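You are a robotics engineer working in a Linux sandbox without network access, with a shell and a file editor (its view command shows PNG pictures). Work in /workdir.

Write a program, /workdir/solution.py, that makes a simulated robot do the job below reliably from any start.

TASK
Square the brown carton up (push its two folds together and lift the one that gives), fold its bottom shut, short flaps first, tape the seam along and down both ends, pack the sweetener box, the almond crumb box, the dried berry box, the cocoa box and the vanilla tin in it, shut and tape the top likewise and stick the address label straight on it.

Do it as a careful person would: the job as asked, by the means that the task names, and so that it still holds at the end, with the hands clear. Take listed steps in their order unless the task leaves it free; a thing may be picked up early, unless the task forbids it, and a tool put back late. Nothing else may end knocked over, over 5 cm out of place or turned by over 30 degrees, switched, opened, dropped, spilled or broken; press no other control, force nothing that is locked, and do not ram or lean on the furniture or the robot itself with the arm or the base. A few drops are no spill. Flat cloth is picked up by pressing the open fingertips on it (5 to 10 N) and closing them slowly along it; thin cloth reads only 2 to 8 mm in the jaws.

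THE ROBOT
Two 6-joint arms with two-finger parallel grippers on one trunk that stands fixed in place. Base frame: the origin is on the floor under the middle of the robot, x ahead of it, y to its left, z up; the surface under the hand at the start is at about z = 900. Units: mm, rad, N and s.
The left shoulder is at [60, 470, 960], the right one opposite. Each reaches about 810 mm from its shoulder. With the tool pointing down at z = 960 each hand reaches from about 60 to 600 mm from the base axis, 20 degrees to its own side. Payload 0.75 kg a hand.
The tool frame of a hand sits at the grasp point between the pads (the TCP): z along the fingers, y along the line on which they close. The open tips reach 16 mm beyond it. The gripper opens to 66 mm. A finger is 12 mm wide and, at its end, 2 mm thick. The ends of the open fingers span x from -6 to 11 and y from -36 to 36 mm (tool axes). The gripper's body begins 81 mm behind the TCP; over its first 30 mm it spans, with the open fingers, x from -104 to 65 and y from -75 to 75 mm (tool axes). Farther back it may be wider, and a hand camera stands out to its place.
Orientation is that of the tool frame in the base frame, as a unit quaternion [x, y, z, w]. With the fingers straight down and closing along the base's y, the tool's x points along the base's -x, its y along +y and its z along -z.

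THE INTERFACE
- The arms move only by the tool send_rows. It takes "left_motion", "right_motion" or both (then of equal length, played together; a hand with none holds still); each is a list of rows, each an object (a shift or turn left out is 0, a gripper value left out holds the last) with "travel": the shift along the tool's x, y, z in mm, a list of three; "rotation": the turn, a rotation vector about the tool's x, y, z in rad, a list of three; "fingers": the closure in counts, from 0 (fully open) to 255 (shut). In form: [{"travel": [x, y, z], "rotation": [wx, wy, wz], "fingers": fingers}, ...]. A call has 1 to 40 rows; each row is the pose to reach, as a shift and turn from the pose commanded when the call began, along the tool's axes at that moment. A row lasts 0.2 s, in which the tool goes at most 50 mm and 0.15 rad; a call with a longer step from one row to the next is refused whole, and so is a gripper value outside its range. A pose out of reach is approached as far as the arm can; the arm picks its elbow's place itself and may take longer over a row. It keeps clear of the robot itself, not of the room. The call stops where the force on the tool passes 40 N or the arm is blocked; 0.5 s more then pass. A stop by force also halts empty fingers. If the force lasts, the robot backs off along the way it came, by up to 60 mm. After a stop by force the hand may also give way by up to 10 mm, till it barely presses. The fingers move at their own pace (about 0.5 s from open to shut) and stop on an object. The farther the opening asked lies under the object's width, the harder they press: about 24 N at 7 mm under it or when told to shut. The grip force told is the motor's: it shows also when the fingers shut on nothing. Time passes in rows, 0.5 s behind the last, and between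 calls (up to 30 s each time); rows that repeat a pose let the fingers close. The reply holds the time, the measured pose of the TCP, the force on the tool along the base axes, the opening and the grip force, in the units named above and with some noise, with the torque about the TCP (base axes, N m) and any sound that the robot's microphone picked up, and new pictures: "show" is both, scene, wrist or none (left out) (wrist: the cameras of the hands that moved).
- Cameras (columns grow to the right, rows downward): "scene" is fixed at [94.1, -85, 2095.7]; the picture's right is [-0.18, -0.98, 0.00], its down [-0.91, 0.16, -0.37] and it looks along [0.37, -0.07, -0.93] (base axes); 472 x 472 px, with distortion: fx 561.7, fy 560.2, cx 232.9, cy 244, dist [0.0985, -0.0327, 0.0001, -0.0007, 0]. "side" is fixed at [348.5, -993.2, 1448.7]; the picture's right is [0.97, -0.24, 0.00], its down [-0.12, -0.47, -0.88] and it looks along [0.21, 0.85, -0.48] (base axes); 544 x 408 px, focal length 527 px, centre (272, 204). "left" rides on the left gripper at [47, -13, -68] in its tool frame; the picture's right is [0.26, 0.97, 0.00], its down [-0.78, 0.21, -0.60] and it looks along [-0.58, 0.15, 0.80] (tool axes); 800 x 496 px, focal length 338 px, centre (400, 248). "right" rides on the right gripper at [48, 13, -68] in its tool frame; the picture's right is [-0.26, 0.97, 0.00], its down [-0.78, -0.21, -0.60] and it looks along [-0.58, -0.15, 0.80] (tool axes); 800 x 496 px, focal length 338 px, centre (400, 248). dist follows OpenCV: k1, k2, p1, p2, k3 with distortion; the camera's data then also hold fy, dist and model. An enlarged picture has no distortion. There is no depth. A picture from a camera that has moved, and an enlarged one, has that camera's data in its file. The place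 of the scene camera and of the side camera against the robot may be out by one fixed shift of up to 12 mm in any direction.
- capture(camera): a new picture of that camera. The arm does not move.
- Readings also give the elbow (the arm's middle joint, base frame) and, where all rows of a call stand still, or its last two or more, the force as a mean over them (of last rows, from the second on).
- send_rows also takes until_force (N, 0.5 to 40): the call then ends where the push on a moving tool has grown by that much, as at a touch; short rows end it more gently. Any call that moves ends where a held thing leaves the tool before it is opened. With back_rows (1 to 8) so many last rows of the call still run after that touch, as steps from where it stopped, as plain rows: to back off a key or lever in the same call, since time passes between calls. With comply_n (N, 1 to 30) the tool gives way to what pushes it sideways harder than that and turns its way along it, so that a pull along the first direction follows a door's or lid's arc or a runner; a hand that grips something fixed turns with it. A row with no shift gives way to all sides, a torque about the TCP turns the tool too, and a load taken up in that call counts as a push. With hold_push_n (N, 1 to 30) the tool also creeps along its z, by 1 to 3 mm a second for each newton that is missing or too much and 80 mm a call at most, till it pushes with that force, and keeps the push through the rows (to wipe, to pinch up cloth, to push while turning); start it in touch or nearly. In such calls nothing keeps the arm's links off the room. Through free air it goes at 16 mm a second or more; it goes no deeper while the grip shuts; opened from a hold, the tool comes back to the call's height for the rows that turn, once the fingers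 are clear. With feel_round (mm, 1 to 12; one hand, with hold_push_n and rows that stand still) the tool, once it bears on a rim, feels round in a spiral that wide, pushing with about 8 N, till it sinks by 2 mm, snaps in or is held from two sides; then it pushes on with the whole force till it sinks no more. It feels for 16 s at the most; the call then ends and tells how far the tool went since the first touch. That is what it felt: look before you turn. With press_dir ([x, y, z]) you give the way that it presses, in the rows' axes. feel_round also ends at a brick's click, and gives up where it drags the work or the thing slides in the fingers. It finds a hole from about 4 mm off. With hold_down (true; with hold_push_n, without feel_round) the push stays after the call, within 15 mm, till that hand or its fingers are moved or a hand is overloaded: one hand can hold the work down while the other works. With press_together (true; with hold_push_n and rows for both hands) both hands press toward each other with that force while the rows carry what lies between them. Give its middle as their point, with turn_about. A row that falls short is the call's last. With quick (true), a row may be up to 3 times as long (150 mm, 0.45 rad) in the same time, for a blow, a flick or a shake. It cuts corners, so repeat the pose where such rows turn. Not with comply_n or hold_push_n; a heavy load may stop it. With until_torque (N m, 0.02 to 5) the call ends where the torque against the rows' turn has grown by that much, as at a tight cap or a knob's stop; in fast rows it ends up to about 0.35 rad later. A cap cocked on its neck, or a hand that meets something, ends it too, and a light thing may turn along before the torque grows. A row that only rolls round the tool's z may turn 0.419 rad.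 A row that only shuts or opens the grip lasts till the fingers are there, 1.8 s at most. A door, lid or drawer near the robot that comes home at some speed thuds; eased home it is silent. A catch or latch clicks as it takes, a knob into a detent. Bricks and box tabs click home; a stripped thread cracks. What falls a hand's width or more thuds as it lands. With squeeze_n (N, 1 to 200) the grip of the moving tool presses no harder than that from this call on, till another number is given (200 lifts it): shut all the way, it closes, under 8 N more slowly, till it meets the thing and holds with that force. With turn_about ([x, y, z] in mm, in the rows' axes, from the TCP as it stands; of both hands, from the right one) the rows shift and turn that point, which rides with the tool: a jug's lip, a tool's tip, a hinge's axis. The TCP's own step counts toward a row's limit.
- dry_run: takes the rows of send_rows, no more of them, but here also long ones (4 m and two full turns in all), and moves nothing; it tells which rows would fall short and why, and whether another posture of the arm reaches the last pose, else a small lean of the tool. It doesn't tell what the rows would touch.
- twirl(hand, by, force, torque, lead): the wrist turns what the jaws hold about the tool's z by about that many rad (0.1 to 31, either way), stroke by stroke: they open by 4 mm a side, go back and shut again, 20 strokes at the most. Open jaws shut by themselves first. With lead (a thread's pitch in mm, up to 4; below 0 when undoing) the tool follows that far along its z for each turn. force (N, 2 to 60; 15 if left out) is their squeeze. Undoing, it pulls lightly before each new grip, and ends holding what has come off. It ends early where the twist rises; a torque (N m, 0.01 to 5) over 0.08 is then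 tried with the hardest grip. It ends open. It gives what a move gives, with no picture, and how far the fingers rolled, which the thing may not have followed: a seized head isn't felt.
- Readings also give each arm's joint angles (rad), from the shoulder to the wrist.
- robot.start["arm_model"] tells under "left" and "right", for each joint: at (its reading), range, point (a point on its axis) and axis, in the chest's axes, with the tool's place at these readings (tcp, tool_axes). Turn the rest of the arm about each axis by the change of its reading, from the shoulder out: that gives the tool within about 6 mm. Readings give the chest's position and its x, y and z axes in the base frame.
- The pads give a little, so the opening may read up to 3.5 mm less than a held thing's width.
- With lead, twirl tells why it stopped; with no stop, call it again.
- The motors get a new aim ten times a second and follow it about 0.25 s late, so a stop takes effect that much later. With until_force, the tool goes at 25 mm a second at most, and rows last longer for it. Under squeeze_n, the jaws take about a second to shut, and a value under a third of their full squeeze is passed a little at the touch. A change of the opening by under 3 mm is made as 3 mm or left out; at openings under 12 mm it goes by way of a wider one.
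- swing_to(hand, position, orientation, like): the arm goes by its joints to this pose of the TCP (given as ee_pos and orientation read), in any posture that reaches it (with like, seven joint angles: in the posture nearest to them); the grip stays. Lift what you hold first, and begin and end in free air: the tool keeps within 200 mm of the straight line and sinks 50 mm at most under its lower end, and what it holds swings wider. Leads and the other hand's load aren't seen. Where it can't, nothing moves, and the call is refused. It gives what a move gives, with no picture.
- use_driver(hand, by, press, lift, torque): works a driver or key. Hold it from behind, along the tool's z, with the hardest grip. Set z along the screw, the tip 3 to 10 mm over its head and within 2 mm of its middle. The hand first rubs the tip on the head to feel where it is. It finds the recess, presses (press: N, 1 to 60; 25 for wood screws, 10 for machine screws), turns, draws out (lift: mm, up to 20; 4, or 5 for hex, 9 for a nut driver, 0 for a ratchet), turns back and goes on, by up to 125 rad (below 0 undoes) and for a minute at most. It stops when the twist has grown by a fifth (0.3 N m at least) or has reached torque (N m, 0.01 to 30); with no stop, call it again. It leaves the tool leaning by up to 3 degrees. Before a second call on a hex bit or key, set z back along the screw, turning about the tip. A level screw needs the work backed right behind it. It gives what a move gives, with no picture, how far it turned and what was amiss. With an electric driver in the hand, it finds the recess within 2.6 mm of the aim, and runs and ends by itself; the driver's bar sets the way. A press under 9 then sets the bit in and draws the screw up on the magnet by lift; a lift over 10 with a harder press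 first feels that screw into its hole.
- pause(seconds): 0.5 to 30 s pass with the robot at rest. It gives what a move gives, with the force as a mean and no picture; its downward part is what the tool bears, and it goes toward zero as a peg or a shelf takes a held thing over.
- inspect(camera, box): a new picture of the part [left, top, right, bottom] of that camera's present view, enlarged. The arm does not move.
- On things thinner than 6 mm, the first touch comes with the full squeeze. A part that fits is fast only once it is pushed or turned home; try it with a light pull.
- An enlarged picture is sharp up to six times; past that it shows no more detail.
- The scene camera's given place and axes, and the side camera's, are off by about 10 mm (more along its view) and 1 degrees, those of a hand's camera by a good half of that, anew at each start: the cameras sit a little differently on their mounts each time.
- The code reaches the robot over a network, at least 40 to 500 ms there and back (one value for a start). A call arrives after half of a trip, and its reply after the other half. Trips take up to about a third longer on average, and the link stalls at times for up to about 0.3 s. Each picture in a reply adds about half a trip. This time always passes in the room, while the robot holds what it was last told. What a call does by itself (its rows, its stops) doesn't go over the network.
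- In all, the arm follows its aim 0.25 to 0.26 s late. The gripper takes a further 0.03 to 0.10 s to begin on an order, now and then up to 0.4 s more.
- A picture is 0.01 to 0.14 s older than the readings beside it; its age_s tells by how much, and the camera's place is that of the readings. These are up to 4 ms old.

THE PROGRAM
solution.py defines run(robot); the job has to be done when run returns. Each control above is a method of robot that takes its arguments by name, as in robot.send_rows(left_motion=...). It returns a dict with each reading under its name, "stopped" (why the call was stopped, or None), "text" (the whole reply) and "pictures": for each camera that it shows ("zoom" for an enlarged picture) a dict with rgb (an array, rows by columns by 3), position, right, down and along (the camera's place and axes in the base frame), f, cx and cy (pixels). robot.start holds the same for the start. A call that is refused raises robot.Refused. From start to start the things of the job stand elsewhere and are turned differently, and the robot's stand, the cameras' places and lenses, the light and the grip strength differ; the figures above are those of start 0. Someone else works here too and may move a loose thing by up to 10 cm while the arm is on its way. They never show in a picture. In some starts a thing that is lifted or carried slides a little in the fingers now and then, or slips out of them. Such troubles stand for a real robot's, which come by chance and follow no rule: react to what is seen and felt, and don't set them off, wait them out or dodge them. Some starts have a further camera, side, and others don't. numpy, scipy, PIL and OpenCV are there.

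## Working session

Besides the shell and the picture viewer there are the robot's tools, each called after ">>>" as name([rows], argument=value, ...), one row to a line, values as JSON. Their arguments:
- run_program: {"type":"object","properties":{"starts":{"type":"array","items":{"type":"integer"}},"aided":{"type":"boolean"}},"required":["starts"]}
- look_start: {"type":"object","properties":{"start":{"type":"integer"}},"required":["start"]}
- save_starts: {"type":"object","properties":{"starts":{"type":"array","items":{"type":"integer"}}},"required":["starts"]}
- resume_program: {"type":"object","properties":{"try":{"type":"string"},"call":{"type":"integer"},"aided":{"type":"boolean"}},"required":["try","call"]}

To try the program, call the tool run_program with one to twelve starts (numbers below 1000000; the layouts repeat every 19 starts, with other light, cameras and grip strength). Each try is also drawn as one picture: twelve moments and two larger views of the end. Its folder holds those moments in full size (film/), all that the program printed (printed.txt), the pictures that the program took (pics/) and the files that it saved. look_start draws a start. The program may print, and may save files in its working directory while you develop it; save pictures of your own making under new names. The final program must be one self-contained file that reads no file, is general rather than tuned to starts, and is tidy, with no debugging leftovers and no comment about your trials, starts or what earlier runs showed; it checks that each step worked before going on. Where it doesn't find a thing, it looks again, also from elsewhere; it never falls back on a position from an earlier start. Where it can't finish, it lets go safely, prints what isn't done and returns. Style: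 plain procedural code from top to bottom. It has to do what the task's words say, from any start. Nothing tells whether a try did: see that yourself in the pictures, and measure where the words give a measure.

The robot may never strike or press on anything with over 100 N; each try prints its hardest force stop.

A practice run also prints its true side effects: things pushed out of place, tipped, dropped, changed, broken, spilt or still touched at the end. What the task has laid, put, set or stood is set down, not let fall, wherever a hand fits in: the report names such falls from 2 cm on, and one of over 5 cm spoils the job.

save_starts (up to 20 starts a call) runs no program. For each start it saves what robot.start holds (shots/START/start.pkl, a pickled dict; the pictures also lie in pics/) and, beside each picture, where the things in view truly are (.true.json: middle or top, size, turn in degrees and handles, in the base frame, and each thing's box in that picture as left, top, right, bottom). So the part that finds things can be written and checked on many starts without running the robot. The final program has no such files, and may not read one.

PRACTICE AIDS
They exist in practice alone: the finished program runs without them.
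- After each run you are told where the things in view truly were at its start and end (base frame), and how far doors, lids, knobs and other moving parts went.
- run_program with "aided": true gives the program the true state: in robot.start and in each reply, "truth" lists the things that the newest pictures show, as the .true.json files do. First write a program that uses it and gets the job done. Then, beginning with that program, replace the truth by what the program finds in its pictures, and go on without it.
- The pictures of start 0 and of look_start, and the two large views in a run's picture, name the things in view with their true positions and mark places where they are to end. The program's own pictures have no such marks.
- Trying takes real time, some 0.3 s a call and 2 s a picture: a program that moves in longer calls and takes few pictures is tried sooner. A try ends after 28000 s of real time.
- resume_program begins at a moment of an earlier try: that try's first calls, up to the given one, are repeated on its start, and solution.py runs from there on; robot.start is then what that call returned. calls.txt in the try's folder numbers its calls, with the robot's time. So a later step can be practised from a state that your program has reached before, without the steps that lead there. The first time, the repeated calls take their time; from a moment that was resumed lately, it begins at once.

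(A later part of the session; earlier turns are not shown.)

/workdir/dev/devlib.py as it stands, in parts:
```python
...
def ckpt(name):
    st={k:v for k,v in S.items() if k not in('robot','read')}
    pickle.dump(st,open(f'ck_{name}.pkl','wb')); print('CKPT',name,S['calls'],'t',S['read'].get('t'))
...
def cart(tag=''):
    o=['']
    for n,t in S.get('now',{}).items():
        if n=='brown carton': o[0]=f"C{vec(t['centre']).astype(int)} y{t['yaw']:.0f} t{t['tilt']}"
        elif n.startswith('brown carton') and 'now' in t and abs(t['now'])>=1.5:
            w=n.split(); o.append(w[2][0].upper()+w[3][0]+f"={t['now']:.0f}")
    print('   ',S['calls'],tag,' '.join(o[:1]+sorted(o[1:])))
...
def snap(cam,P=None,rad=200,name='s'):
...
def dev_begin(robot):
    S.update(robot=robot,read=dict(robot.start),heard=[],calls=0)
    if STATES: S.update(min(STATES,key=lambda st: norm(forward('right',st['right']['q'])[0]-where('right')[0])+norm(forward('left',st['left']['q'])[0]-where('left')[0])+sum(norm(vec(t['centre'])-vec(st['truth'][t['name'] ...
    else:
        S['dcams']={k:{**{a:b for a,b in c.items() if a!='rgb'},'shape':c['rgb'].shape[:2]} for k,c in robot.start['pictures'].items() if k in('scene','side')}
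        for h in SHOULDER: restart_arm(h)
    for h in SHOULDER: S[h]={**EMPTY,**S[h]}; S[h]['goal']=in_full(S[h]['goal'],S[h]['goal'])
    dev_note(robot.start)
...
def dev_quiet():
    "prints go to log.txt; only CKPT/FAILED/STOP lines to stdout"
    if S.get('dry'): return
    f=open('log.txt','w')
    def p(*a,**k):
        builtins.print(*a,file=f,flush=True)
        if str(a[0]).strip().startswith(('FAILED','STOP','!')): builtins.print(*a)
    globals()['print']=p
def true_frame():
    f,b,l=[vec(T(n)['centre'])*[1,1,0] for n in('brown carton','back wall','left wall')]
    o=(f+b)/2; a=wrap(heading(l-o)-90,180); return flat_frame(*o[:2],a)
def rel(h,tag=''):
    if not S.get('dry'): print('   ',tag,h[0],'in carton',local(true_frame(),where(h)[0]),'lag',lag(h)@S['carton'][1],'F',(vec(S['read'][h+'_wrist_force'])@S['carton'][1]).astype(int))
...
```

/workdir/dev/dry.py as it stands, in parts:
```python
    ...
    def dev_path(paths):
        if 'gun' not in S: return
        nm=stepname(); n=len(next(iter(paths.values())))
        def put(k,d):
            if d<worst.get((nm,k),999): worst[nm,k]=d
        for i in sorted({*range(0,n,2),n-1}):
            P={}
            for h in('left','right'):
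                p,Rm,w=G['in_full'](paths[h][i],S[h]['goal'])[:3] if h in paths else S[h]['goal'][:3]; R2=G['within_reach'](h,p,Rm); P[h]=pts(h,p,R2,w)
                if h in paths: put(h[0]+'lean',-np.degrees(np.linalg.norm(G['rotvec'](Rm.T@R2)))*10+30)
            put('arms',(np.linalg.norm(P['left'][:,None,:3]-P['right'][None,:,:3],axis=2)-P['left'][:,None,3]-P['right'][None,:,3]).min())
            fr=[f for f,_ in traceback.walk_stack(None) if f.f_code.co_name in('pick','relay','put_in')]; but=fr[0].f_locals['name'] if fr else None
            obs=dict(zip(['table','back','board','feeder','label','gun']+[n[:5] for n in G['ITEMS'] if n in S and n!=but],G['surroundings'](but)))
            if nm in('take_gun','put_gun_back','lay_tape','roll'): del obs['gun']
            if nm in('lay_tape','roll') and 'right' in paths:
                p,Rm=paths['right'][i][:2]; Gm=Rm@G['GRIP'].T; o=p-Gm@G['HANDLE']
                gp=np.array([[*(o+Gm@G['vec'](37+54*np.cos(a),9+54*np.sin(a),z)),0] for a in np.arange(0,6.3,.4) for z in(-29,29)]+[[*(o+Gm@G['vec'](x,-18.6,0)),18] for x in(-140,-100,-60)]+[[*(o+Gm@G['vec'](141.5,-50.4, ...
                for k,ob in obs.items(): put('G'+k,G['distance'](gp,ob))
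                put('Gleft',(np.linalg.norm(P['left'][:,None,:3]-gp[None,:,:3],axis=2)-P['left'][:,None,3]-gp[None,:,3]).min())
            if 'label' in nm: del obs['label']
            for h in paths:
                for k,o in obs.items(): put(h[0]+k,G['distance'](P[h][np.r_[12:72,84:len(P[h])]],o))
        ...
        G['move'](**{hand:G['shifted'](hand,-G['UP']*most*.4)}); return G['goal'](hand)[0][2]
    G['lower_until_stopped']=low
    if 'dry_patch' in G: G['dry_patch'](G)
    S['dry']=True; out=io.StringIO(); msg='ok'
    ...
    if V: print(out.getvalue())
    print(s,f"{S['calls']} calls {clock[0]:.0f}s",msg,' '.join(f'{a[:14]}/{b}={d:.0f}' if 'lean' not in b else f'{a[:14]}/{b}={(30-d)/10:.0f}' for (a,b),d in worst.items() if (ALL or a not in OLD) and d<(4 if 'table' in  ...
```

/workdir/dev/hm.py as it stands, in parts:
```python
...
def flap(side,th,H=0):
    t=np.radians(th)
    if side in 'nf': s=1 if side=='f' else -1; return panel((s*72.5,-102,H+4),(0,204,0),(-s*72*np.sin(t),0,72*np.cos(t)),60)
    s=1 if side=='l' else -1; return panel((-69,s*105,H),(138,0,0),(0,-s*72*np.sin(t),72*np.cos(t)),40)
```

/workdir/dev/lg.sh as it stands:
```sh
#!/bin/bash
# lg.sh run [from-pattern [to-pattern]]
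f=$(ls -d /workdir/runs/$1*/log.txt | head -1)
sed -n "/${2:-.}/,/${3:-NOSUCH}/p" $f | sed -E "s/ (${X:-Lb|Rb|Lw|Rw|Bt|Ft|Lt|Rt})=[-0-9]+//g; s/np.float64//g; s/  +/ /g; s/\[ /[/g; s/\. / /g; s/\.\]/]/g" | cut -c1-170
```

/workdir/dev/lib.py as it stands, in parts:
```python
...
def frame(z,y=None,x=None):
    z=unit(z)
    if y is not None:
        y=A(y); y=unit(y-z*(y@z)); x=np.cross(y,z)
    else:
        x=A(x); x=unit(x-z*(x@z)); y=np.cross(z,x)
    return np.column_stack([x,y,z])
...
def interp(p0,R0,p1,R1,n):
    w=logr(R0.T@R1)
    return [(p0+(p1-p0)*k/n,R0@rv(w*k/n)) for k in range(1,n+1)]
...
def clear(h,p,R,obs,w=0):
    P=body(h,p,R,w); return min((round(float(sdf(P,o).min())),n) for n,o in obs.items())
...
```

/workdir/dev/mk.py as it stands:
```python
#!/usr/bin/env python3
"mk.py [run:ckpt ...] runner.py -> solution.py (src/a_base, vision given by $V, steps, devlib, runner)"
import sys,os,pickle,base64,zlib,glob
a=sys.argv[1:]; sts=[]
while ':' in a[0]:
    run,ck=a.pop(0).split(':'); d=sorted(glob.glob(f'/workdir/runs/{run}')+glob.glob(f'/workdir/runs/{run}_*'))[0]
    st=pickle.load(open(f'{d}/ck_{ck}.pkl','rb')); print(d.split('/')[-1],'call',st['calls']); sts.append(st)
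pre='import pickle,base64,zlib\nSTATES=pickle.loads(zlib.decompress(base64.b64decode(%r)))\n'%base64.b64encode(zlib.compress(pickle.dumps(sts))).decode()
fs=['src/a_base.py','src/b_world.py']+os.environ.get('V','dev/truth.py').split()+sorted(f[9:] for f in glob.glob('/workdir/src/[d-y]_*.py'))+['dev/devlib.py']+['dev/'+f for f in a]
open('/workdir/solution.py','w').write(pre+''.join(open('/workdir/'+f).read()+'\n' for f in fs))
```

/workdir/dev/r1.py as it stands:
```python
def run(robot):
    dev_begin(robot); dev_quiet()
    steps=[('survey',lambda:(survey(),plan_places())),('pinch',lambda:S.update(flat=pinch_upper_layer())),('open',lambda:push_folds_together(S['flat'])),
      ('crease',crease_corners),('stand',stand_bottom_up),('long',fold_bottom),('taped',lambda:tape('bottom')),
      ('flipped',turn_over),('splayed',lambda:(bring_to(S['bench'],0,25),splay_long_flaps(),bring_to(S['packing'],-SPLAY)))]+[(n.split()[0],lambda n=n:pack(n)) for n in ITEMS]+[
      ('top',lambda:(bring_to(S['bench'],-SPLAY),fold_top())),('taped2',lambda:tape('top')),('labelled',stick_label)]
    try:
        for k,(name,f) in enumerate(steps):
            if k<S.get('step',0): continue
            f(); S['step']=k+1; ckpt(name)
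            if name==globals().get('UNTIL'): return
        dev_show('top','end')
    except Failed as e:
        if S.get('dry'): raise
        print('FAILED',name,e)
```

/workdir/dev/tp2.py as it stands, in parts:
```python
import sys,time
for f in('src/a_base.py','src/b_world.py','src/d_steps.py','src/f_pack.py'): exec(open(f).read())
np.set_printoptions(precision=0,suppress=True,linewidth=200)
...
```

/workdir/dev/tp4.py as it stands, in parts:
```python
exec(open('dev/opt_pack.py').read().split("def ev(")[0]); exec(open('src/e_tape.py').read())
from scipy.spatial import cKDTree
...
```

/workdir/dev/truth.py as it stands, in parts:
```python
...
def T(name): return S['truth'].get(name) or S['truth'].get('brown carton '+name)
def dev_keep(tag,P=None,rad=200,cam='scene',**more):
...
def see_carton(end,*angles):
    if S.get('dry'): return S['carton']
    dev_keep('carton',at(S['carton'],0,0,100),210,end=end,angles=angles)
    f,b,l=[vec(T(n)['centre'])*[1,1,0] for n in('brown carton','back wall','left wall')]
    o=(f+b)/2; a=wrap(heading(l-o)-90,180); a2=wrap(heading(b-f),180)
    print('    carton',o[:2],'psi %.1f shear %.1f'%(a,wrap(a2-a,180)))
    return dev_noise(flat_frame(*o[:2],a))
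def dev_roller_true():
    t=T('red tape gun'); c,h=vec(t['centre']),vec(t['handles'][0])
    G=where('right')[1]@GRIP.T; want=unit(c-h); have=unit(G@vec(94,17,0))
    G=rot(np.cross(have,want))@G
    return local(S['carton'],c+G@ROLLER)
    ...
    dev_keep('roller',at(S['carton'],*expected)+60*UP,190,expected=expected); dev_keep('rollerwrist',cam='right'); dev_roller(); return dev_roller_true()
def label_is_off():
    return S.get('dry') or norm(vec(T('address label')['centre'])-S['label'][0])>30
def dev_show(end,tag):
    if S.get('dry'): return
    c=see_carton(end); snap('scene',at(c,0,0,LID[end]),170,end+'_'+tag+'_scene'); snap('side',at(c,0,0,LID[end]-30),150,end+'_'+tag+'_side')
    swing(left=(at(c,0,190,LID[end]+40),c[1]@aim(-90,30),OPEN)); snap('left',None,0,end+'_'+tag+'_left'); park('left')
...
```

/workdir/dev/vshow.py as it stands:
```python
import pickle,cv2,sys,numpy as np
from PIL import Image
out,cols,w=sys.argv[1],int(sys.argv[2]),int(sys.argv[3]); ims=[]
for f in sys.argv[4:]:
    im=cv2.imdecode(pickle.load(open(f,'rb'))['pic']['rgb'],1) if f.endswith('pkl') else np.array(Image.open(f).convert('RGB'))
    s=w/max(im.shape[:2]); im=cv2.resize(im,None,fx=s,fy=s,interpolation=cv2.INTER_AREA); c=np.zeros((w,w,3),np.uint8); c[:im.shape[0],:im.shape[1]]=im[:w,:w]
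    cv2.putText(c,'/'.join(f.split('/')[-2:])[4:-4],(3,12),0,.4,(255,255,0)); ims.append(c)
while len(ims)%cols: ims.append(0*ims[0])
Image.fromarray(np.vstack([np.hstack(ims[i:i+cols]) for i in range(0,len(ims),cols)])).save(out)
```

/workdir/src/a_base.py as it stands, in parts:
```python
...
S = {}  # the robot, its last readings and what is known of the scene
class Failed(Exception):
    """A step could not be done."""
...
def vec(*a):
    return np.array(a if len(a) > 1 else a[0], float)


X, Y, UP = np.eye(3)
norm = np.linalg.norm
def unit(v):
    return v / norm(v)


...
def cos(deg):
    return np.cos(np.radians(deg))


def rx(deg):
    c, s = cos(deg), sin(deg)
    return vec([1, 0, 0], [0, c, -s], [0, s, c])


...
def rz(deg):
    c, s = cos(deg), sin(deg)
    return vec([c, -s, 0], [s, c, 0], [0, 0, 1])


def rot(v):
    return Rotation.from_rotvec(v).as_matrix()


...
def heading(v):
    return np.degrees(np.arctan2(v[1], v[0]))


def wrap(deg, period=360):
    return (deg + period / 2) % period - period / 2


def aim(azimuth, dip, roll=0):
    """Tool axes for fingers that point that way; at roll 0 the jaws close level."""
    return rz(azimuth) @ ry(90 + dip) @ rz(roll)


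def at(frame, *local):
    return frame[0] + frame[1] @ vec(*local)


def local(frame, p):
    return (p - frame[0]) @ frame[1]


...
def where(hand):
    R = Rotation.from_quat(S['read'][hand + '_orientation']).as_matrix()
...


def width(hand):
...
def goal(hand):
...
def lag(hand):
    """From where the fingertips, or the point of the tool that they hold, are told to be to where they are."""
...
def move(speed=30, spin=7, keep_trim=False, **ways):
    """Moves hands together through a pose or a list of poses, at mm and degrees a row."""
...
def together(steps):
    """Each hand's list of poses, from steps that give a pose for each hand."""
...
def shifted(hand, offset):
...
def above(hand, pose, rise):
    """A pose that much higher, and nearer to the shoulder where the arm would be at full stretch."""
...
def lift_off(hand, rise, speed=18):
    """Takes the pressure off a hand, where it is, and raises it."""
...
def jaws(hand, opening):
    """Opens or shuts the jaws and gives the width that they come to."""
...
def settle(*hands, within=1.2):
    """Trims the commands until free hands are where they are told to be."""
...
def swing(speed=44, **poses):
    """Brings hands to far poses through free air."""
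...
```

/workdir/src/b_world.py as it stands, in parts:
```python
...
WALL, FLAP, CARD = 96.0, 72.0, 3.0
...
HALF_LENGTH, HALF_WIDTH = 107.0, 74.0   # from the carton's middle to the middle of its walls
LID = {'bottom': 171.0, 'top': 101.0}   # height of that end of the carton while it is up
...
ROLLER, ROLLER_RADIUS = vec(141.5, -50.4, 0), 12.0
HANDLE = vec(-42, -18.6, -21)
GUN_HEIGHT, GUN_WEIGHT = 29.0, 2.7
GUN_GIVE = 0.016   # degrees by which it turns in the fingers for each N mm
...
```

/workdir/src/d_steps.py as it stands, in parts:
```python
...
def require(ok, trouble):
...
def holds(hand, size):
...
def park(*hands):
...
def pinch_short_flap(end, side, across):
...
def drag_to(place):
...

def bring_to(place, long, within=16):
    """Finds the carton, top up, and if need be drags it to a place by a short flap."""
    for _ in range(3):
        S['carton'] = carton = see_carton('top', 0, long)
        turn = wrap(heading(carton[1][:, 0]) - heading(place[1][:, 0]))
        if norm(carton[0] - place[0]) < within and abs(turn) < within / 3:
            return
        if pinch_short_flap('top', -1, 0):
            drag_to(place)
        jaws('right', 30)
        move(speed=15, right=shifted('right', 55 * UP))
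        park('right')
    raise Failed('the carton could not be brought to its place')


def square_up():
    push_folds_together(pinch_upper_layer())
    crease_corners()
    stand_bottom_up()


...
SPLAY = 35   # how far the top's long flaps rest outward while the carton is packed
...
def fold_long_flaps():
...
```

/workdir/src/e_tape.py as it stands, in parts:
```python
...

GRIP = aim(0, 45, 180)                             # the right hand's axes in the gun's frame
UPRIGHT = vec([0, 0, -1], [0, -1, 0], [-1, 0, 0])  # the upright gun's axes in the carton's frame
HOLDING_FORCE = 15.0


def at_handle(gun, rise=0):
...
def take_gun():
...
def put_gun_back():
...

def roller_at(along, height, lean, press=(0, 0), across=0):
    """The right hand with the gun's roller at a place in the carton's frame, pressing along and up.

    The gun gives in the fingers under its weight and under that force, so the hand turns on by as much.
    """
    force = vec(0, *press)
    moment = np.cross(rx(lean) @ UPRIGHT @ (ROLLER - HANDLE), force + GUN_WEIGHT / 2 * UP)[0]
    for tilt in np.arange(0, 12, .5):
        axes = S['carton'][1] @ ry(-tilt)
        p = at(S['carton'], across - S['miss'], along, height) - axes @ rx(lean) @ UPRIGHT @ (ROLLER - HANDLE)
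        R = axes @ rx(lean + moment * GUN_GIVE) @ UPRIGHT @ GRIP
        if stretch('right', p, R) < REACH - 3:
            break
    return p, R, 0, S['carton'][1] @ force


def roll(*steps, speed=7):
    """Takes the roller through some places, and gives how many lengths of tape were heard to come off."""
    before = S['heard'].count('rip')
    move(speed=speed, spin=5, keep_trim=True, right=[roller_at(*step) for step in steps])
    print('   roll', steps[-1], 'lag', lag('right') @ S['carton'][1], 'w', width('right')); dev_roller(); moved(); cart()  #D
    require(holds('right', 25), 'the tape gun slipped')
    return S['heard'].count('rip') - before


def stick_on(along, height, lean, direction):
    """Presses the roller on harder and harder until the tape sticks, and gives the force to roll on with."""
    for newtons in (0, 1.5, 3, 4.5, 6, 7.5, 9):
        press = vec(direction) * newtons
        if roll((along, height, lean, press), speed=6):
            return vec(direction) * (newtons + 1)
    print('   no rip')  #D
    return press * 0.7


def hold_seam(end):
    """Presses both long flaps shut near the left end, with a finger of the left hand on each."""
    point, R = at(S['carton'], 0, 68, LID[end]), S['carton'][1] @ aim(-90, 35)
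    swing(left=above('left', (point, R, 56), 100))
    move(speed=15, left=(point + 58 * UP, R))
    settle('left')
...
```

```bash
cd /workdir; python3 - <<'E'
p='src/b_world.py'; s=open(p).read()
s=s.replace("HANDLE = vec(-42, -18.6, -21)","HANDLE = vec(-40, -18.6, -20)")
open(p,'w').write(s)
p='src/d_steps.py'; s=open(p).read()
a=s.index("def bring_to("); b=s.index("def square_up")
s=s[:a]+'''def by_end_walls(frame, height, gap=0, force=0):
    """Both hands, shut, at the carton's end walls."""
    along, reach = frame[1][:, 1], HALF_LENGTH + CARD / 2 + gap
    return {'left': (at(frame, 0, reach, height), frame[1] @ aim(-90, 30), 0, -force * along),
            'right': (at(frame, 0, -reach, height), frame[1] @ aim(72, 33), 0, force * along)}


def slide_to(place, end):
    """Clamps the carton between two fingertips and slides it along."""
    carton, height = S['carton'], LID[end] - 48
    swing(**by_end_walls(carton, LID[end] + 50, 45))
    move(speed=20, **by_end_walls(carton, height, 20))
    settle('left', 'right', within=3)
    move(speed=6, keep_trim=True, **together([by_end_walls(carton, height), by_end_walls(carton, height, 0, 5)]))
    move(speed=7, spin=2, **by_end_walls(place, height, 0, 5))
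    rel('left', 'slid'); rel('right'); cart()  #D
    move(speed=12, **together([by_end_walls(place, height, 25), by_end_walls(place, LID[end] + 50, 45)]))
    S['carton'] = place
    park('left', 'right')


def bring_to(place, end, short, long, within=16):
    """Finds the carton and, if need be, moves it to a place: by a short flap if they stand up."""
    for _ in range(4):
        S['carton'] = carton = see_carton(end, short, long)
        turn = wrap(heading(carton[1][:, 0]) - heading(place[1][:, 0]))
        if norm(carton[0] - place[0]) < within and abs(turn) < within / 3:
            return
        if short:
            slide_to(place, end)
            continue
        if pinch_short_flap(end, -1, 0):
            drag_to(place)
        jaws('right', 30)
        move(speed=15, right=shifted('right', 55 * UP))
        park('right')
    raise Failed('the carton could not be brought to its place')


'''+s[b:]
open(p,'w').write(s)
p='src/e_tape.py'; s=open(p).read()
s=s.replace("GRIP = aim(0, 45, 180) ","GRIP = aim(0, 58, 180) ")
a=s.index("def roller_at(")
s=s[:a]+'''def roller_at(along, height, lean, press=(0, 0), across=0):
    """The right hand with the gun's roller at a place in the carton's frame, pressing along and up.

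    The gun gives in the fingers under that force, so the hand turns on by as much.
    """
    force, (*miss, turn) = vec(0, *press), (np.interp(lean, LEANS, errors) for errors in S['miss'].T)
    axes = S['carton'][1] @ rz(-turn)
    moment = np.cross(rx(lean) @ UPRIGHT @ (ROLLER - HANDLE), force)[0]
    p = at(S['carton'], vec(across, along, height) - miss) - axes @ rx(lean) @ UPRIGHT @ (ROLLER - HANDLE)
    return p, axes @ rx(lean + moment * GUN_GIVE) @ UPRIGHT @ GRIP, 0, S['carton'][1] @ force


def find_roller(end):
    """Holds the gun as for each end and for the lid, and notes how far the roller is from where it is read."""
    lid, errors = LID[end], []
    S['miss'] = np.zeros((3, 4))
    for lean, along, height in zip(LEANS, (150, -20, -155), (lid + 10, lid + 90, lid + 10)):
        swing(speed=35, right=roller_at(along, lid + 100, lean))
        move(right=roller_at(along, height, lean))
        tips, R = where('right')
        seen, turn = see_roller((tips - R @ GRIP.T @ HANDLE, R @ GRIP.T))
        errors.append((*((seen - tips - R @ S['right']['lever']) @ S['carton'][1]), turn))
        move(right=roller_at(along, lid + 100 if lean < 0 else height, lean))
    errors, leaning = vec(errors), vec([rx(lean) @ UPRIGHT[:, :2] for lean in LEANS])
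    print('   errors', errors.tolist())  #D
    errors[:, 2] = leaning[:, 2] @ np.linalg.lstsq(leaning[:, 1], errors[:, 1], rcond=None)[0]
    print('   heights', errors[:, 2])  #D
    S['miss'] = errors


def roll(*steps, speed=7):
    """Takes the roller through some places, and gives how many lengths of tape were heard to come off."""
    before = S['heard'].count('rip')
    move(speed=speed, spin=5, keep_trim=True, right=[roller_at(*step) for step in steps])
    dev_roller(steps[-1])  #D
    require(holds('right', 25), 'the tape gun slipped')
    return S['heard'].count('rip') - before


def stick_on(along, height, lean, direction):
    """Presses the roller on harder and harder until the tape sticks, and gives the force to roll on with."""
    for newtons in (2, 3.5, 5, 6.5, 8, 9.5):
        press = vec(direction) * newtons
        if roll((along, height, lean, press), speed=6):
            return vec(direction) * (newtons + 1)
    print('   no rip')  #D
    return press * 0.7


def land_on_lid(along, height, lean):
    """Lowers the roller till it bears on the lid, and gives the height at which it does."""
    for height in np.arange(height + 14, height - 35, -5):
        if roll((along, height, lean)) or lag('right')[2] > 6:
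            return height + lag('right')[2]
    raise Failed('the tape gun missed the lid')


def hold_seam(end):
    """Presses both long flaps shut near the left end, with a finger of the left hand on each."""
    point, R = at(S['carton'], 0, 72, LID[end]), S['carton'][1] @ aim(-90, 33)
    swing(left=above('left', (point, R, 56), 100))
    move(speed=15, left=(point + 58 * UP, R))
    settle('left', within=3)
    move(speed=7, left=[(point + 36 * UP, R), (point + 3 * UP, R, 56, -11 * UP), (point + 3 * UP, R, 36, -HOLDING_FORCE * UP)])
    rel('left', 'seam'); cart()  #D


def hold_far_flap(end):
    """Moves the left hand out of the gun's way, to press on the far flap."""
    point, R = at(S['carton'], 50, 65, LID[end] + 3), S['carton'][1] @ aim(-134, 31, 84)
    move(speed=12, left=[(where('left')[0], *goal('left')[1:3]), (where('left')[0] + 25 * UP, goal('left')[1], 0)])
    cart('let go')  #D
    move(speed=20, spin=8, left=[(at(S['carton'], 30, 95, LID[end] + 35), S['carton'][1] @ aim(-105, 35, 45)),
                                 (point + 20 * UP, R)])
    settle('left', within=3)
    move(speed=7, left=[(point, R), (point, R, 0, -HOLDING_FORCE * UP)])
    rel('left', 'far flap'); cart()  #D


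def brace(newtons):
    """Has the left hand, as it holds the carton down, push along it too."""
    move(keep_trim=True, left=(*goal('left')[:3], S['carton'][1] @ vec(0, newtons, -HOLDING_FORCE)))


def lay_tape(end):
    """Rolls the tape up the right end, along the seam and down the left end, and cuts it there."""
    lid, wall, top = LID[end], HALF_LENGTH + CARD / 2 + ROLLER_RADIUS, LID[end] + ROLLER_RADIUS
    down, _, up = LEANS
    move(speed=15, right=roller_at(-wall - 18, lid - 46, up))
    settle('right', within=3)
    hold_seam(end)
    ckpt('hover' + end)  #D
    roll((-wall - 3, lid - 46, up))
    brace(-3)
    S['heard'].clear()
    press = stick_on(-wall, lid - 46, up, (1, 0))
    for height in (-30, -15, 0):
        roll((-wall, lid + height, up, press))
    roll((-wall + 2, lid + 12, up, press / 2))
    roll((-wall + 14, top + 14, up - 8))
    brace(0)
    roll((-wall + 24, top + 16, 6), speed=12)
    top = land_on_lid(-wall + 24, top, 6)
    press = stick_on(-wall + 24, top, 6, (0, -1))
    for along in (-70, -40, -10, 15):
        roll((along, top, 0, press))
        top += lag('right')[2] / 2
    snap('side', at(S['carton'], 0, 0, lid), 190, end + '_a')  #D
    require(S['heard'].count('rip') >= 3, 'the tape did not stick')
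    hold_far_flap(end)
    for along, lean in ((45, -4), (75, -8), (wall - 20, -12)):
        roll((along, top, lean, press))
    ckpt('edge' + end)  #D
    roll((wall - 8, top, -20, press / 2))
    roll((wall + 2, lid + 14, -35), (wall + 8, lid + 6, down), speed=10)
    roll((wall + 6, lid - 14, down))
    brace(3)
    press = stick_on(wall, lid - 14, down, (-1, 0))
    roll((wall, lid - 34, down, press))
    roll((wall, lid - 54, down, press))
    ckpt('cut' + end)  #D
    for lean in (-48, -40, -33, -26, -20, -14):
        roll((wall, lid - 54, lean, (-3, 0)), speed=12)
        if 'snap' in S['heard']:
            break
    print('   heard', S['heard'])  #D
    move(speed=10, right=roller_at(wall + 25, lid - 54, lean))
    move(speed=20, right=[roller_at(wall + 25, lid + 45, -25, across=-25), roller_at(-60, lid + 70, 0)])
    lift_off('left', 60)
    cart('taped')  #D
    park('left')
    require('snap' in S['heard'], 'the tape was not cut')


def tape(end):
    bring_to(S['bench'], end, 90, 53)
    take_gun()
    find_roller(end)
    ckpt('gun' + end)  #D
    lay_tape(end)
    put_gun_back()
    dev_show(end, 'taped')  #D
'''
s=s.replace("HOLDING_FORCE = 15.0\n","HOLDING_FORCE = 15.0\nLEANS = (-75, 0, 48)   # the gun's lean on the left end, on the lid and on the right end\n")
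open(p,'w').write(s)
p='dev/truth.py'; s=open(p).read()
a=s.index("def dev_roller_true"); b=s.index("def label_is_off")
s=s[:a]+'''def dev_gun_true():
    t=T('red tape gun'); c,h=vec(t['centre']),vec(t['handles'][0])
    G=where('right')[1]@GRIP.T; want=unit(c-h); have=unit(G@vec(93.5,18.5,0))
    G=rot(np.cross(have,want))@G
    if abs(G[2,1])>.4: G=rot(want*(G[2,2]-cos(t['tilt']))/(np.cross(G[:,2],want)[2]))@G
    return c,G
def dev_roller(step=None):
    if S.get('dry'): return
    o=''
    if 'red tape gun' in S['now']:
        c,G=dev_gun_true(); f=true_frame(); o='true %s yaw %.0f'%(local(f,c+G@ROLLER).round(),wrap(heading(-G[:,2])-heading(f[1][:,0])))
        o+=' lean %.0f moved %s %.0f'%(np.degrees(np.arctan2(*((G[:,0]@f[1])[1:]*(1,-1)))),local(S['carton'],f[0])[:2].round(),wrap(heading(f[1][:,0])-heading(S['carton'][1][:,0])))
    fl=' '.join('%.0f'%t['now'] for n,t in sorted(S['now'].items()) if 'flap' in n and n.split()[2] in('front','back') and t['now']>30)
    print('  ',S['calls'],[round(float(a)) if np.ndim(a)==0 else vec(a).round(1).tolist() for a in step],'lag',(lag('right')@S['carton'][1]).round(),o,'|',fl,'t',T('brown carton')['tilt'],'w',width('right'))
def see_roller(gun):
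    if S.get('dry'): return at(gun,*ROLLER),0
    dev_keep('roller',at(gun,70,-10,0),190,gun=gun); c,G=dev_gun_true(); return c+G@ROLLER,wrap(heading(G[:,2])-heading(gun[1][:,2]))
'''+s[b:]
open(p,'w').write(s)
p='dev/r1.py'; s=open(p).read()
s=s.replace("bring_to(S['bench'],0,25)","bring_to(S['bench'],'top',0,0,25)").replace("bring_to(S['packing'],-SPLAY)","bring_to(S['packing'],'top',0,-SPLAY)").replace("bring_to(S['bench'],-SPLAY)","bring_to(S['bench'],'top',0,-SPLAY)")
open(p,'w').write(s)
p='dev/dry.py'; s=open(p).read()
s=s.replace("    G['lower_until_stopped']=low\n","    G['lower_until_stopped']=low; G['land_on_lid']=lambda a,h,l:h\n").replace("'lay_tape','roll')","'lay_tape','roll','find_roller')")
open(p,'w').write(s)
E
echo "UNTIL='flipped'" > dev/u.py; python3 dev/mk.py r1.py u.py; python3 dev/dry.py 0 1 6 8 10 2>&1 | cut -c1-700
```

```text
0 195 calls 561s ok squeeze_short_/rlean=12 crease_long_fl/llean=8 find_roller/rlean=7 roll/Gleft=6
1 189 calls 549s ok lift_off/arms=7 crease_long_fl/llean=12 roll/Gleft=6
6 196 calls 562s ok stand_bottom_u/rlean=7 roll/Gleft=6 turn_over/rgun=-4
8 195 calls 566s ok lift_off/lvanil=10 crease_long_fl/llean=16 roll/Gleft=1 hold_far_flap/llean=10
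10 191 calls 548s ok stand_bottom_u/rlean=7 roll/Gleft=6
```

```bash
cd /workdir; sed -i "s/                put('Gleft',(np/                put('Gleft%d'%(round(G['local'](S['carton'],o+Gm@G['ROLLER'])[1]\/20)*20),(np/" dev/dry.py; sed -i "s/d<(4 if 'table' in b else 10)/d<(4 if 'table' in b else 22 if 'Gleft' in b else 10)/" dev/dry.py; python3 dev/dry.py 0 8 2>&1 | cut -c1-700
cat > dev/h3.py <<'E'
def run(robot):
    dev_begin(robot); dev_quiet()
    try:
        if 'miss' not in S:
            fold_long_flaps(); ckpt('long')
            if T('front bottom flap')['now']<40 or T('back bottom flap')['now']<40: return
            tape('bottom')
        else: lay_tape('bottom'); put_gun_back(); dev_show('bottom','taped')
        S['step']=7; ckpt('taped')
    except Failed as e:
        print('FAILED',e); snap('scene',at(S['carton'],0,0,150),200,'fail_scene'); snap('side',at(S['carton'],0,0,150),200,'fail_side')
E
python3 dev/mk.py 065_start15:short h3.py
```

```text
0 195 calls 561s ok squeeze_short_/rlean=12 crease_long_fl/llean=8 find_roller/rlean=7 roll/Gleft60=14 roll/Gleft80=14 roll/Gleft100=6 roll/Gleft120=10 lay_tape/Gleft120=19 lay_tape/Gleft140=19
8 195 calls 566s ok lift_off/lvanil=10 crease_long_fl/llean=16 hold_far_flap/llean=10 roll/Gleft60=14 roll/Gleft80=14 roll/Gleft100=1 roll/Gleft120=5 lay_tape/Gleft120=19 lay_tape/Gleft140=19
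065_start15 call 136
```

>>> resume_program(try="065_start15", call=136, aided=true)

```text
start 15: the program ran to its end; ended at 494 s after 94 calls; force stops 0; side effects: parcel back bottom is still touched; parcel gun is still touched; picture: runs/072_start15/film.png
truly, at the start (base frame, mm): brown carton middle [474.0, -295.0, 902.0], turned -90.0 degrees; sweetener box middle [560.0, 20.0, 932.0], turned -90.0 degrees; brown carton inside top [432.0, -295.0, 976.0], turned -90.0 degrees; almond crumb box middle [560.0, -60.0, 932.0], turned -90.0 degrees; dried berry box middle [385.0, 75.0, 931.0], turned -90.0 degrees; cocoa box middle [385.0, 165.0, 931.0], turned -90.0 degrees; vanilla tin middle [400.0, -20.0, 934.0], turned -90.0 degrees; address label middle [521.0, 150.0, 989.0], turned -90.0 degrees; brown carton left bottom flap middle [393.0, -262.0, 908.0], turned to 0.0 degrees (shut 90.0, open 0.0); beater middle [656.0, 659.0, 1045.0], turned 1.0 degrees; brown carton front bottom flap middle [389.0, -295.0, 902.0], turned to 0.0 degrees (shut 90.0, open 0.0); brown carton left wall middle [474.0, -262.0, 908.0], turned to 2.0 degrees (shut 90.0, open 0.0); brown carton back bottom flap middle [389.0, -440.0, 911.0], turned to 0.0 degrees (shut 90.0, open 0.0); brown carton right bottom flap middle [393.0, -473.0, 904.0], turned to -0.0 degrees (shut 90.0, open 0.0); brown carton left top flap middle [556.0, -262.0, 908.0], turned to 0.0 degrees (shut 90.0, open 0.0); steel mixing bowl middle [723.0, 554.0, 973.0], turned -90.0 degrees
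truly, at the end (base frame, mm): brown carton middle [289.0, -274.0, 1021.0], turned -53.0 degrees; sweetener box middle [561.0, 22.0, 932.0], turned -90.0 degrees; brown carton inside top [349.0, -230.0, 1063.0], turned -53.0 degrees; almond crumb box middle [562.0, -58.0, 932.0], turned -90.0 degrees; dried berry box middle [386.0, 76.0, 931.0], turned -90.0 degrees; cocoa box middle [385.0, 166.0, 931.0], turned -90.0 degrees; vanilla tin middle [404.0, -13.0, 934.0], turned -93.0 degrees; address label middle [521.0, 152.0, 989.0], turned -90.0 degrees; brown carton left bottom flap middle [307.0, -177.0, 1064.0], turned to 91.8 degrees (shut 90.0, open 0.0); brown carton back bottom flap middle [382.0, -212.0, 1069.0], turned to 90.5 degrees (shut 90.0, open 0.0); red tape gun middle [449.0, -374.0, 1176.0], turned 36.0 degrees; brown carton left wall middle [287.0, -146.0, 1021.0], turned to 87.7 degrees (shut 90.0, open 0.0); brown carton back wall middle [412.0, -190.0, 1021.0], turned to 92.3 degrees (shut 90.0, open 0.0); brown carton front bottom flap middle [312.0, -257.0, 1093.0], turned to 51.4 degrees (shut 90.0, open 0.0); brown carton right bottom flap middle [393.0, -287.0, 1063.0], turned to 94.0 degrees (shut 90.0, open 0.0); brown carton left top flap middle [287.0, -147.0, 940.0], turned to 1.4 degrees (shut 90.0, open 0.0)
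truly, parts that move: brown carton left bottom flap turns from 90 (shut) to 0 (open) degrees: 0 at the start, 0 to 92.4 on the way, 91.8 at the end; brown carton front bottom flap turns from 90 (shut) to 0 (open) degrees: 0 at the start, 0 to 90.4 on the way, 51.4 at the end; brown carton left wall turns from 90 (shut) to 0 (open) degrees: 2 at the start, 2 to 91.2 on the way, 87.7 at the end; brown carton back bottom flap turns from 90 (shut) to 0 (open) degrees: 0 at the start, -7.8 to 90.5 on the way, 90.5 at the end; brown carton right bottom flap turns from 90 (shut) to 0 (open) degrees: -0 at the start, -0 to 94.3 on the way, 94 at the end; brown carton left top flap turns from 90 (shut) to 0 (open) degrees: 0 at the start, -0.9 to 2.4 on the way, 1.4 at the end; brown carton front top flap turns from 90 (shut) to 0 (open) degrees: 0.1 at the start, -0.7 to 2.4 on the way, 1.2 at the end; brown carton right wall turns from 90 (shut) to 0 (open) degrees: 89.2 at the start, 87.3 to 91.2 on the way, 87.8 at the end
FAILED the tape gun missed the lid
```

```bash
cd /workdir; dev/lg.sh 072; ls runs/072_start15/*.png
```

```text
 carton [382 -238] psi 45.0 shear -0.5
 broken r in carton [-58 62.7 217.4] lag [2.7 -1.9 0.9] F [-14 0 -4]
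 l in carton [71.7 54.8 176.9] lag [5.7 -2 -0.6] F [10 15 0]
 141 C[341 -281 1021] y-42 t90 Bb=10 Bw=93 Fb=26
 shut r in carton [-30.5 61.5 172.5] lag [1.4 -1.5 4 ] F [4 0 17]
 l in carton [75.2 54.5 176.1] lag [7.3 -3.2 -1.4] F [1 3 0]
 142 C[340 -283 1021] y-42 t90 Bb=6 Bw=92 Fb=90
 144 gable C[338 -288 1021] y-40 t90 Bb=2 Bw=93 Fb=52
 carton [388.5 -233.5] psi 49.5 shear -2.4
 broken l in carton [46.7 63.9 219.7] lag [4.9 -3.1 3.2] F [14 13 0]
 r in carton [-81 84.4 158.6] lag [2.5 -0.5 1.1] F [-5 0 0]
 151 C[362 -290 1021] y-33 t87 Bb=30 Bw=93 Fb=52
 shut l in carton [14.1 78 179.9] lag [-3.6 2.2 11.4] F [2 5 10]
 r in carton [-80.6 81.5 158.2] lag [1.6 0.8 0.7] F [-2 1 -4]
 152 C[358 -298 1021] y-37 t90 Bb=90 Bw=89 Fb=52
 154 gable C[358 -298 1021] y-37 t90 Bb=52 Bw=89 Fb=52
CKPT long 156 t 360.9
 carton [402 -238] psi 52.6 shear 1.2
 slid l in carton [-16.9 110.9 117.9] lag [-4 1.8 -5.1] F [-7 -3 0]
 r in carton [-19 -113.6 123.2] lag [-1.4 -6.6 0.2] F [4 -16 0]
 162 C[338 -265 1021] y-52 t90 Bw=93 Fb=52
 carton [395.5 -220 ] psi 36.9 shear -3.4
 slid l in carton [-11.7 110.6 121.9] lag [1.7 0.4 -1.1] F [7 19 0]
 r in carton [-10.7 -113.6 124.2] lag [-0.8 -6.7 1.2] F [8 -14 1]
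 170 C[333 -265 1021] y-54 t90 Bw=93 Fb=52
 carton [394.5 -223 ] psi 35.1 shear -3.5
183 gun r [431 -671 912] lag [2.4 -2.2 2.6] rot 0.6 F [-2 3 0] w 22.6
 red tape gun [470.0, -646.0, 929.0] 1.0 1 [[377.0, -665.0, 929.0]]
184 lifted r [429 -670 1058] lag [-0.6 -2.1 -0.3] rot 0.4 F [0 0 -9] w 21.8
 red tape gun [468.0, -647.0, 1061.0] 3.0 19 [[381.0, -669.0, 1092.0]]
 errors [[54.26233124426964, 9.262581104557487, 19.903349429771367, 17.906542212553063], [51.115517644374734, -11.065312861748435, -1.2085045859507488, 3.775801834781589]
 heights [6.8 5.9 -0.1]
CKPT gunbottom 197 t 450.2
 seam l in carton [50 54.4 179.2] lag [5.9 0.7 5.2] F [-2 -8 25]
 203 C[291 -277 1021] y-53 t90 Bb=90 Bw=92 Fb=52
CKPT hoverbottom 203 t 465.5
 204 [-124, 125, 48] lag [2 -1 1] true [37 -133 110] yaw -2 lean 46 moved [-43 17] 2 | 90 51 t 90 w 21.8
 206 [-120, 125, 48, [2.0, 0.0]] lag [-2 2 2] true [34 -121 120] yaw -2 lean 49 moved [-43 17] 2 | 90 51 t 90 w 21.8
 207 [-120, 125, 48, [3.5, 0.0]] lag [-4 0 1] true [30 -122 122] yaw -2 lean 51 moved [-43 18] 2 | 90 51 t 90 w 21.8
 208 [-120, 125, 48, [5.0, 0.0]] lag [-3 1 1] true [31 -121 127] yaw -2 lean 52 moved [-45 21] 2 | 90 51 t 89 w 21.9
 209 [-120, 125, 48, [6.5, 0.0]] lag [-5 1 2] true [32 -121 135] yaw -2 lean 54 moved [-47 25] 2 | 90 51 t 88 w 22.1
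 210 [-120, 125, 48, [8.0, 0.0]] lag [-5 2 3] true [32 -120 139] yaw -2 lean 55 moved [-48 27] 1 | 90 51 t 88 w 22.2
 211 [-120, 125, 48, [9.5, 0.0]] lag [-5 2 3] true [30 -121 141] yaw -1 lean 56 moved [-48 28] 1 | 90 51 t 88 w 22.6
 no rip
 212 [-120, 141, 48, [6.6, 0.0]] lag [-4 6 3] true [32 -120 143] yaw -0 lean 53 moved [-47 26] 1 | 90 51 t 88 w 22.6
 213 [-120, 156, 48, [6.6, 0.0]] lag [-5 7 3] true [31 -120 159] yaw -1 lean 53 moved [-46 26] 1 | 90 51 t 88 w 22.6
 214 [-120, 171, 48, [6.6, 0.0]] lag [-6 7 5] true [30 -120 176] yaw -0 lean 53 moved [-46 25] 1 | 90 51 t 89 w 22.6
 215 [-118, 183, 48, [3.3, 0.0]] lag [-1 8 4] true [32 -119 174] yaw 1 lean 49 moved [-43 19] 1 | 90 51 t 90 w 22.6
 216 [-106, 197, 40] lag [0 -1 0] true [32 -125 177] yaw -0 lean 36 moved [-43 19] 1 | 90 51 t 90 w 22.1
 218 [-96, 199, 6] lag [-3 0 2] true [26 -121 187] yaw -2 lean 1 moved [-43 19] 1 | 90 51 t 90 w 21.8
 219 [-96, 197, 6] lag [-3 -1 2] true [25 -123 185] yaw -2 lean 1 moved [-43 19] 1 | 90 51 t 90 w 21.8
 220 [-96, 192, 6] lag [-3 -2 1] true [26 -123 179] yaw -2 lean 1 moved [-43 19] 1 | 90 51 t 90 w 21.8
 221 [-96, 187, 6] lag [-4 -1 1] true [25 -123 174] yaw -2 lean 1 moved [-43 19] 1 | 90 51 t 90 w 21.8
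 222 [-96, 182, 6] lag [-3 -2 1] true [26 -123 169] yaw -2 lean 1 moved [-43 19] 1 | 90 51 t 90 w 21.8
 223 [-96, 177, 6] lag [-3 -2 2] true [27 -123 165] yaw -2 lean 1 moved [-43 19] 1 | 90 51 t 90 w 21.8
 224 [-96, 172, 6] lag [-1 -2 2] true [29 -121 160] yaw -2 lean 1 moved [-43 19] 1 | 90 51 t 90 w 21.8
 225 [-96, 167, 6] lag [-2 -2 2] true [27 -122 155] yaw -2 lean 1 moved [-43 19] 1 | 90 51 t 90 w 21.8
 226 [-96, 162, 6] lag [-1 -1 3] true [28 -122 151] yaw -2 lean 1 moved [-43 19] 1 | 90 51 t 90 w 21.8
 227 [-96, 157, 6] lag [-1 -0 1] true [30 -121 144] yaw -2 lean 1 moved [-43 19] 1 | 90 51 t 90 w 21.8
 228 [-96, 152, 6] lag [-1 -1 1] true [30 -121 140] yaw -2 lean 1 moved [-43 19] 1 | 90 51 t 90 w 21.8
FAILED the tape gun missed the lid
runs/072_start15/fail_scene.png
runs/072_start15/fail_side.png
runs/072_start15/film.png
```

```bash
cd /workdir; grep -A1 errors runs/072_start15/log.txt | sed -E 's/([0-9]\.[0-9])[0-9]+/\1/g'; ls runs/072*/*.pkl | tr '\n' ' '; python3 dev/vshow.py pics/m.png 3 560 $(ls runs/065_start0/*_gun.pkl | head -1) $(ls runs/072*/*_roller.pkl) runs/072_start15/fail_side.png $(ls runs/072*/*_wrist.pkl)
```

```text
   errors [[54.2, 9.2, 19.9, 17.9], [51.1, -11.0, -1.2, 3.7], [47.3, -1.5, -17.0, -9.1]]
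   heights [ 6.8  5.9 -0.1]
runs/072_start15/ck_gunbottom.pkl runs/072_start15/ck_hoverbottom.pkl runs/072_start15/ck_long.pkl runs/072_start15/v_137_carton.pkl runs/072_start15/v_147_carton.pkl runs/072_start15/v_157_carton.pkl runs/072_start15/v_165_carton.pkl runs/072_start15/v_173_carton.pkl runs/072_start15/v_174_gun.pkl runs/072_start15/v_178_wrist.pkl runs/072_start15/v_188_roller.pkl runs/072_start15/v_192_roller.pkl runs/072_start15/v_196_roller.pkl 
```

View /workdir/pics/m.png

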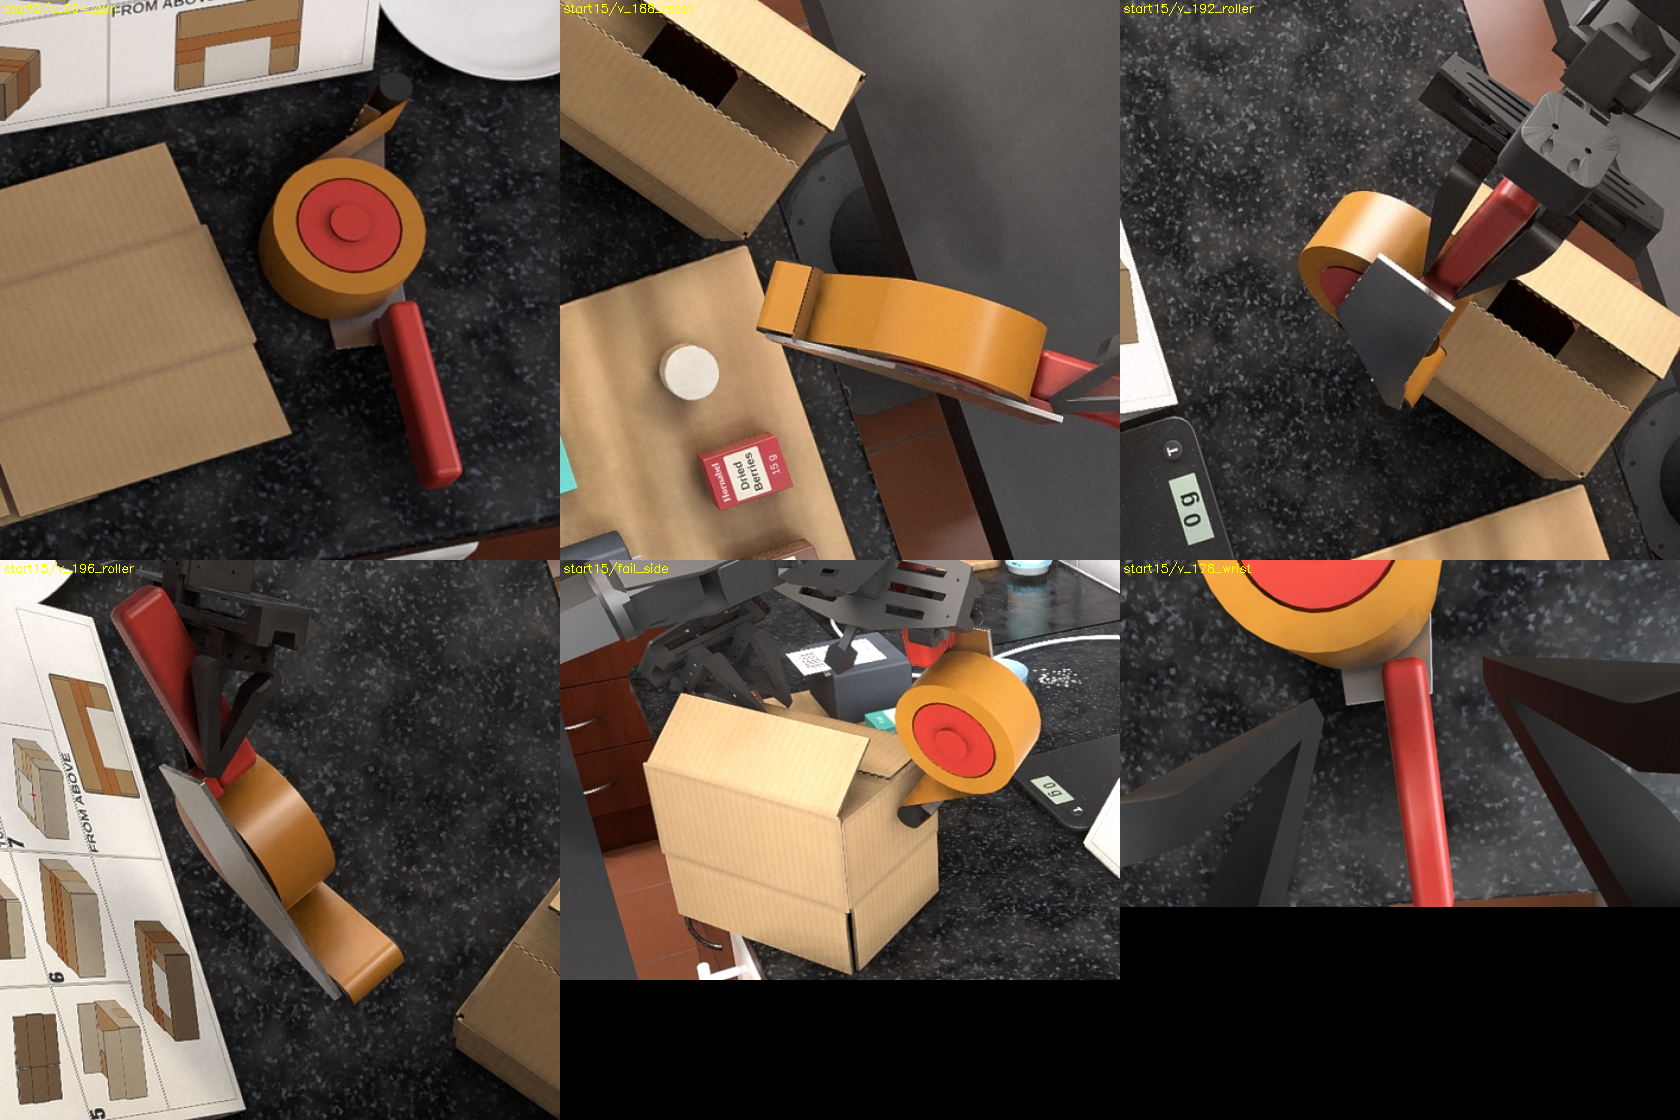

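```bash
cd /workdir; sed -n 155,172p runs/072_start15/calls.txt | cut -c1-200; ls runs/072_start15/film; python3 dev/vshow.py pics/m.png 3 500 runs/072_start15/v_157_carton.pkl runs/072_start15/v_165_carton.pkl runs/072_start15/v_173_carton.pkl
```

```text
155 354.5 s send_rows
156 360.9 s send_rows
157 361.1 s inspect
158 368.3 s send_rows
159 370.3 s send_rows
160 371.2 s send_rows
161 373.5 s send_rows
162 375.9 s send_rows
163 379.2 s send_rows
164 385.5 s send_rows
165 385.7 s inspect
166 392.3 s send_rows
167 394.3 s send_rows
168 395.2 s send_rows
169 397.4 s send_rows
170 398.7 s send_rows
171 402.0 s send_rows
172 408.3 s send_rows
00_292s.png
01_309s.png
02_328s.png
03_349s.png
04_368s.png
05_392s.png
06_392s.png
07_416s.png
08_439s.png
09_462s.png
10_487s.png
11_494s.png
```

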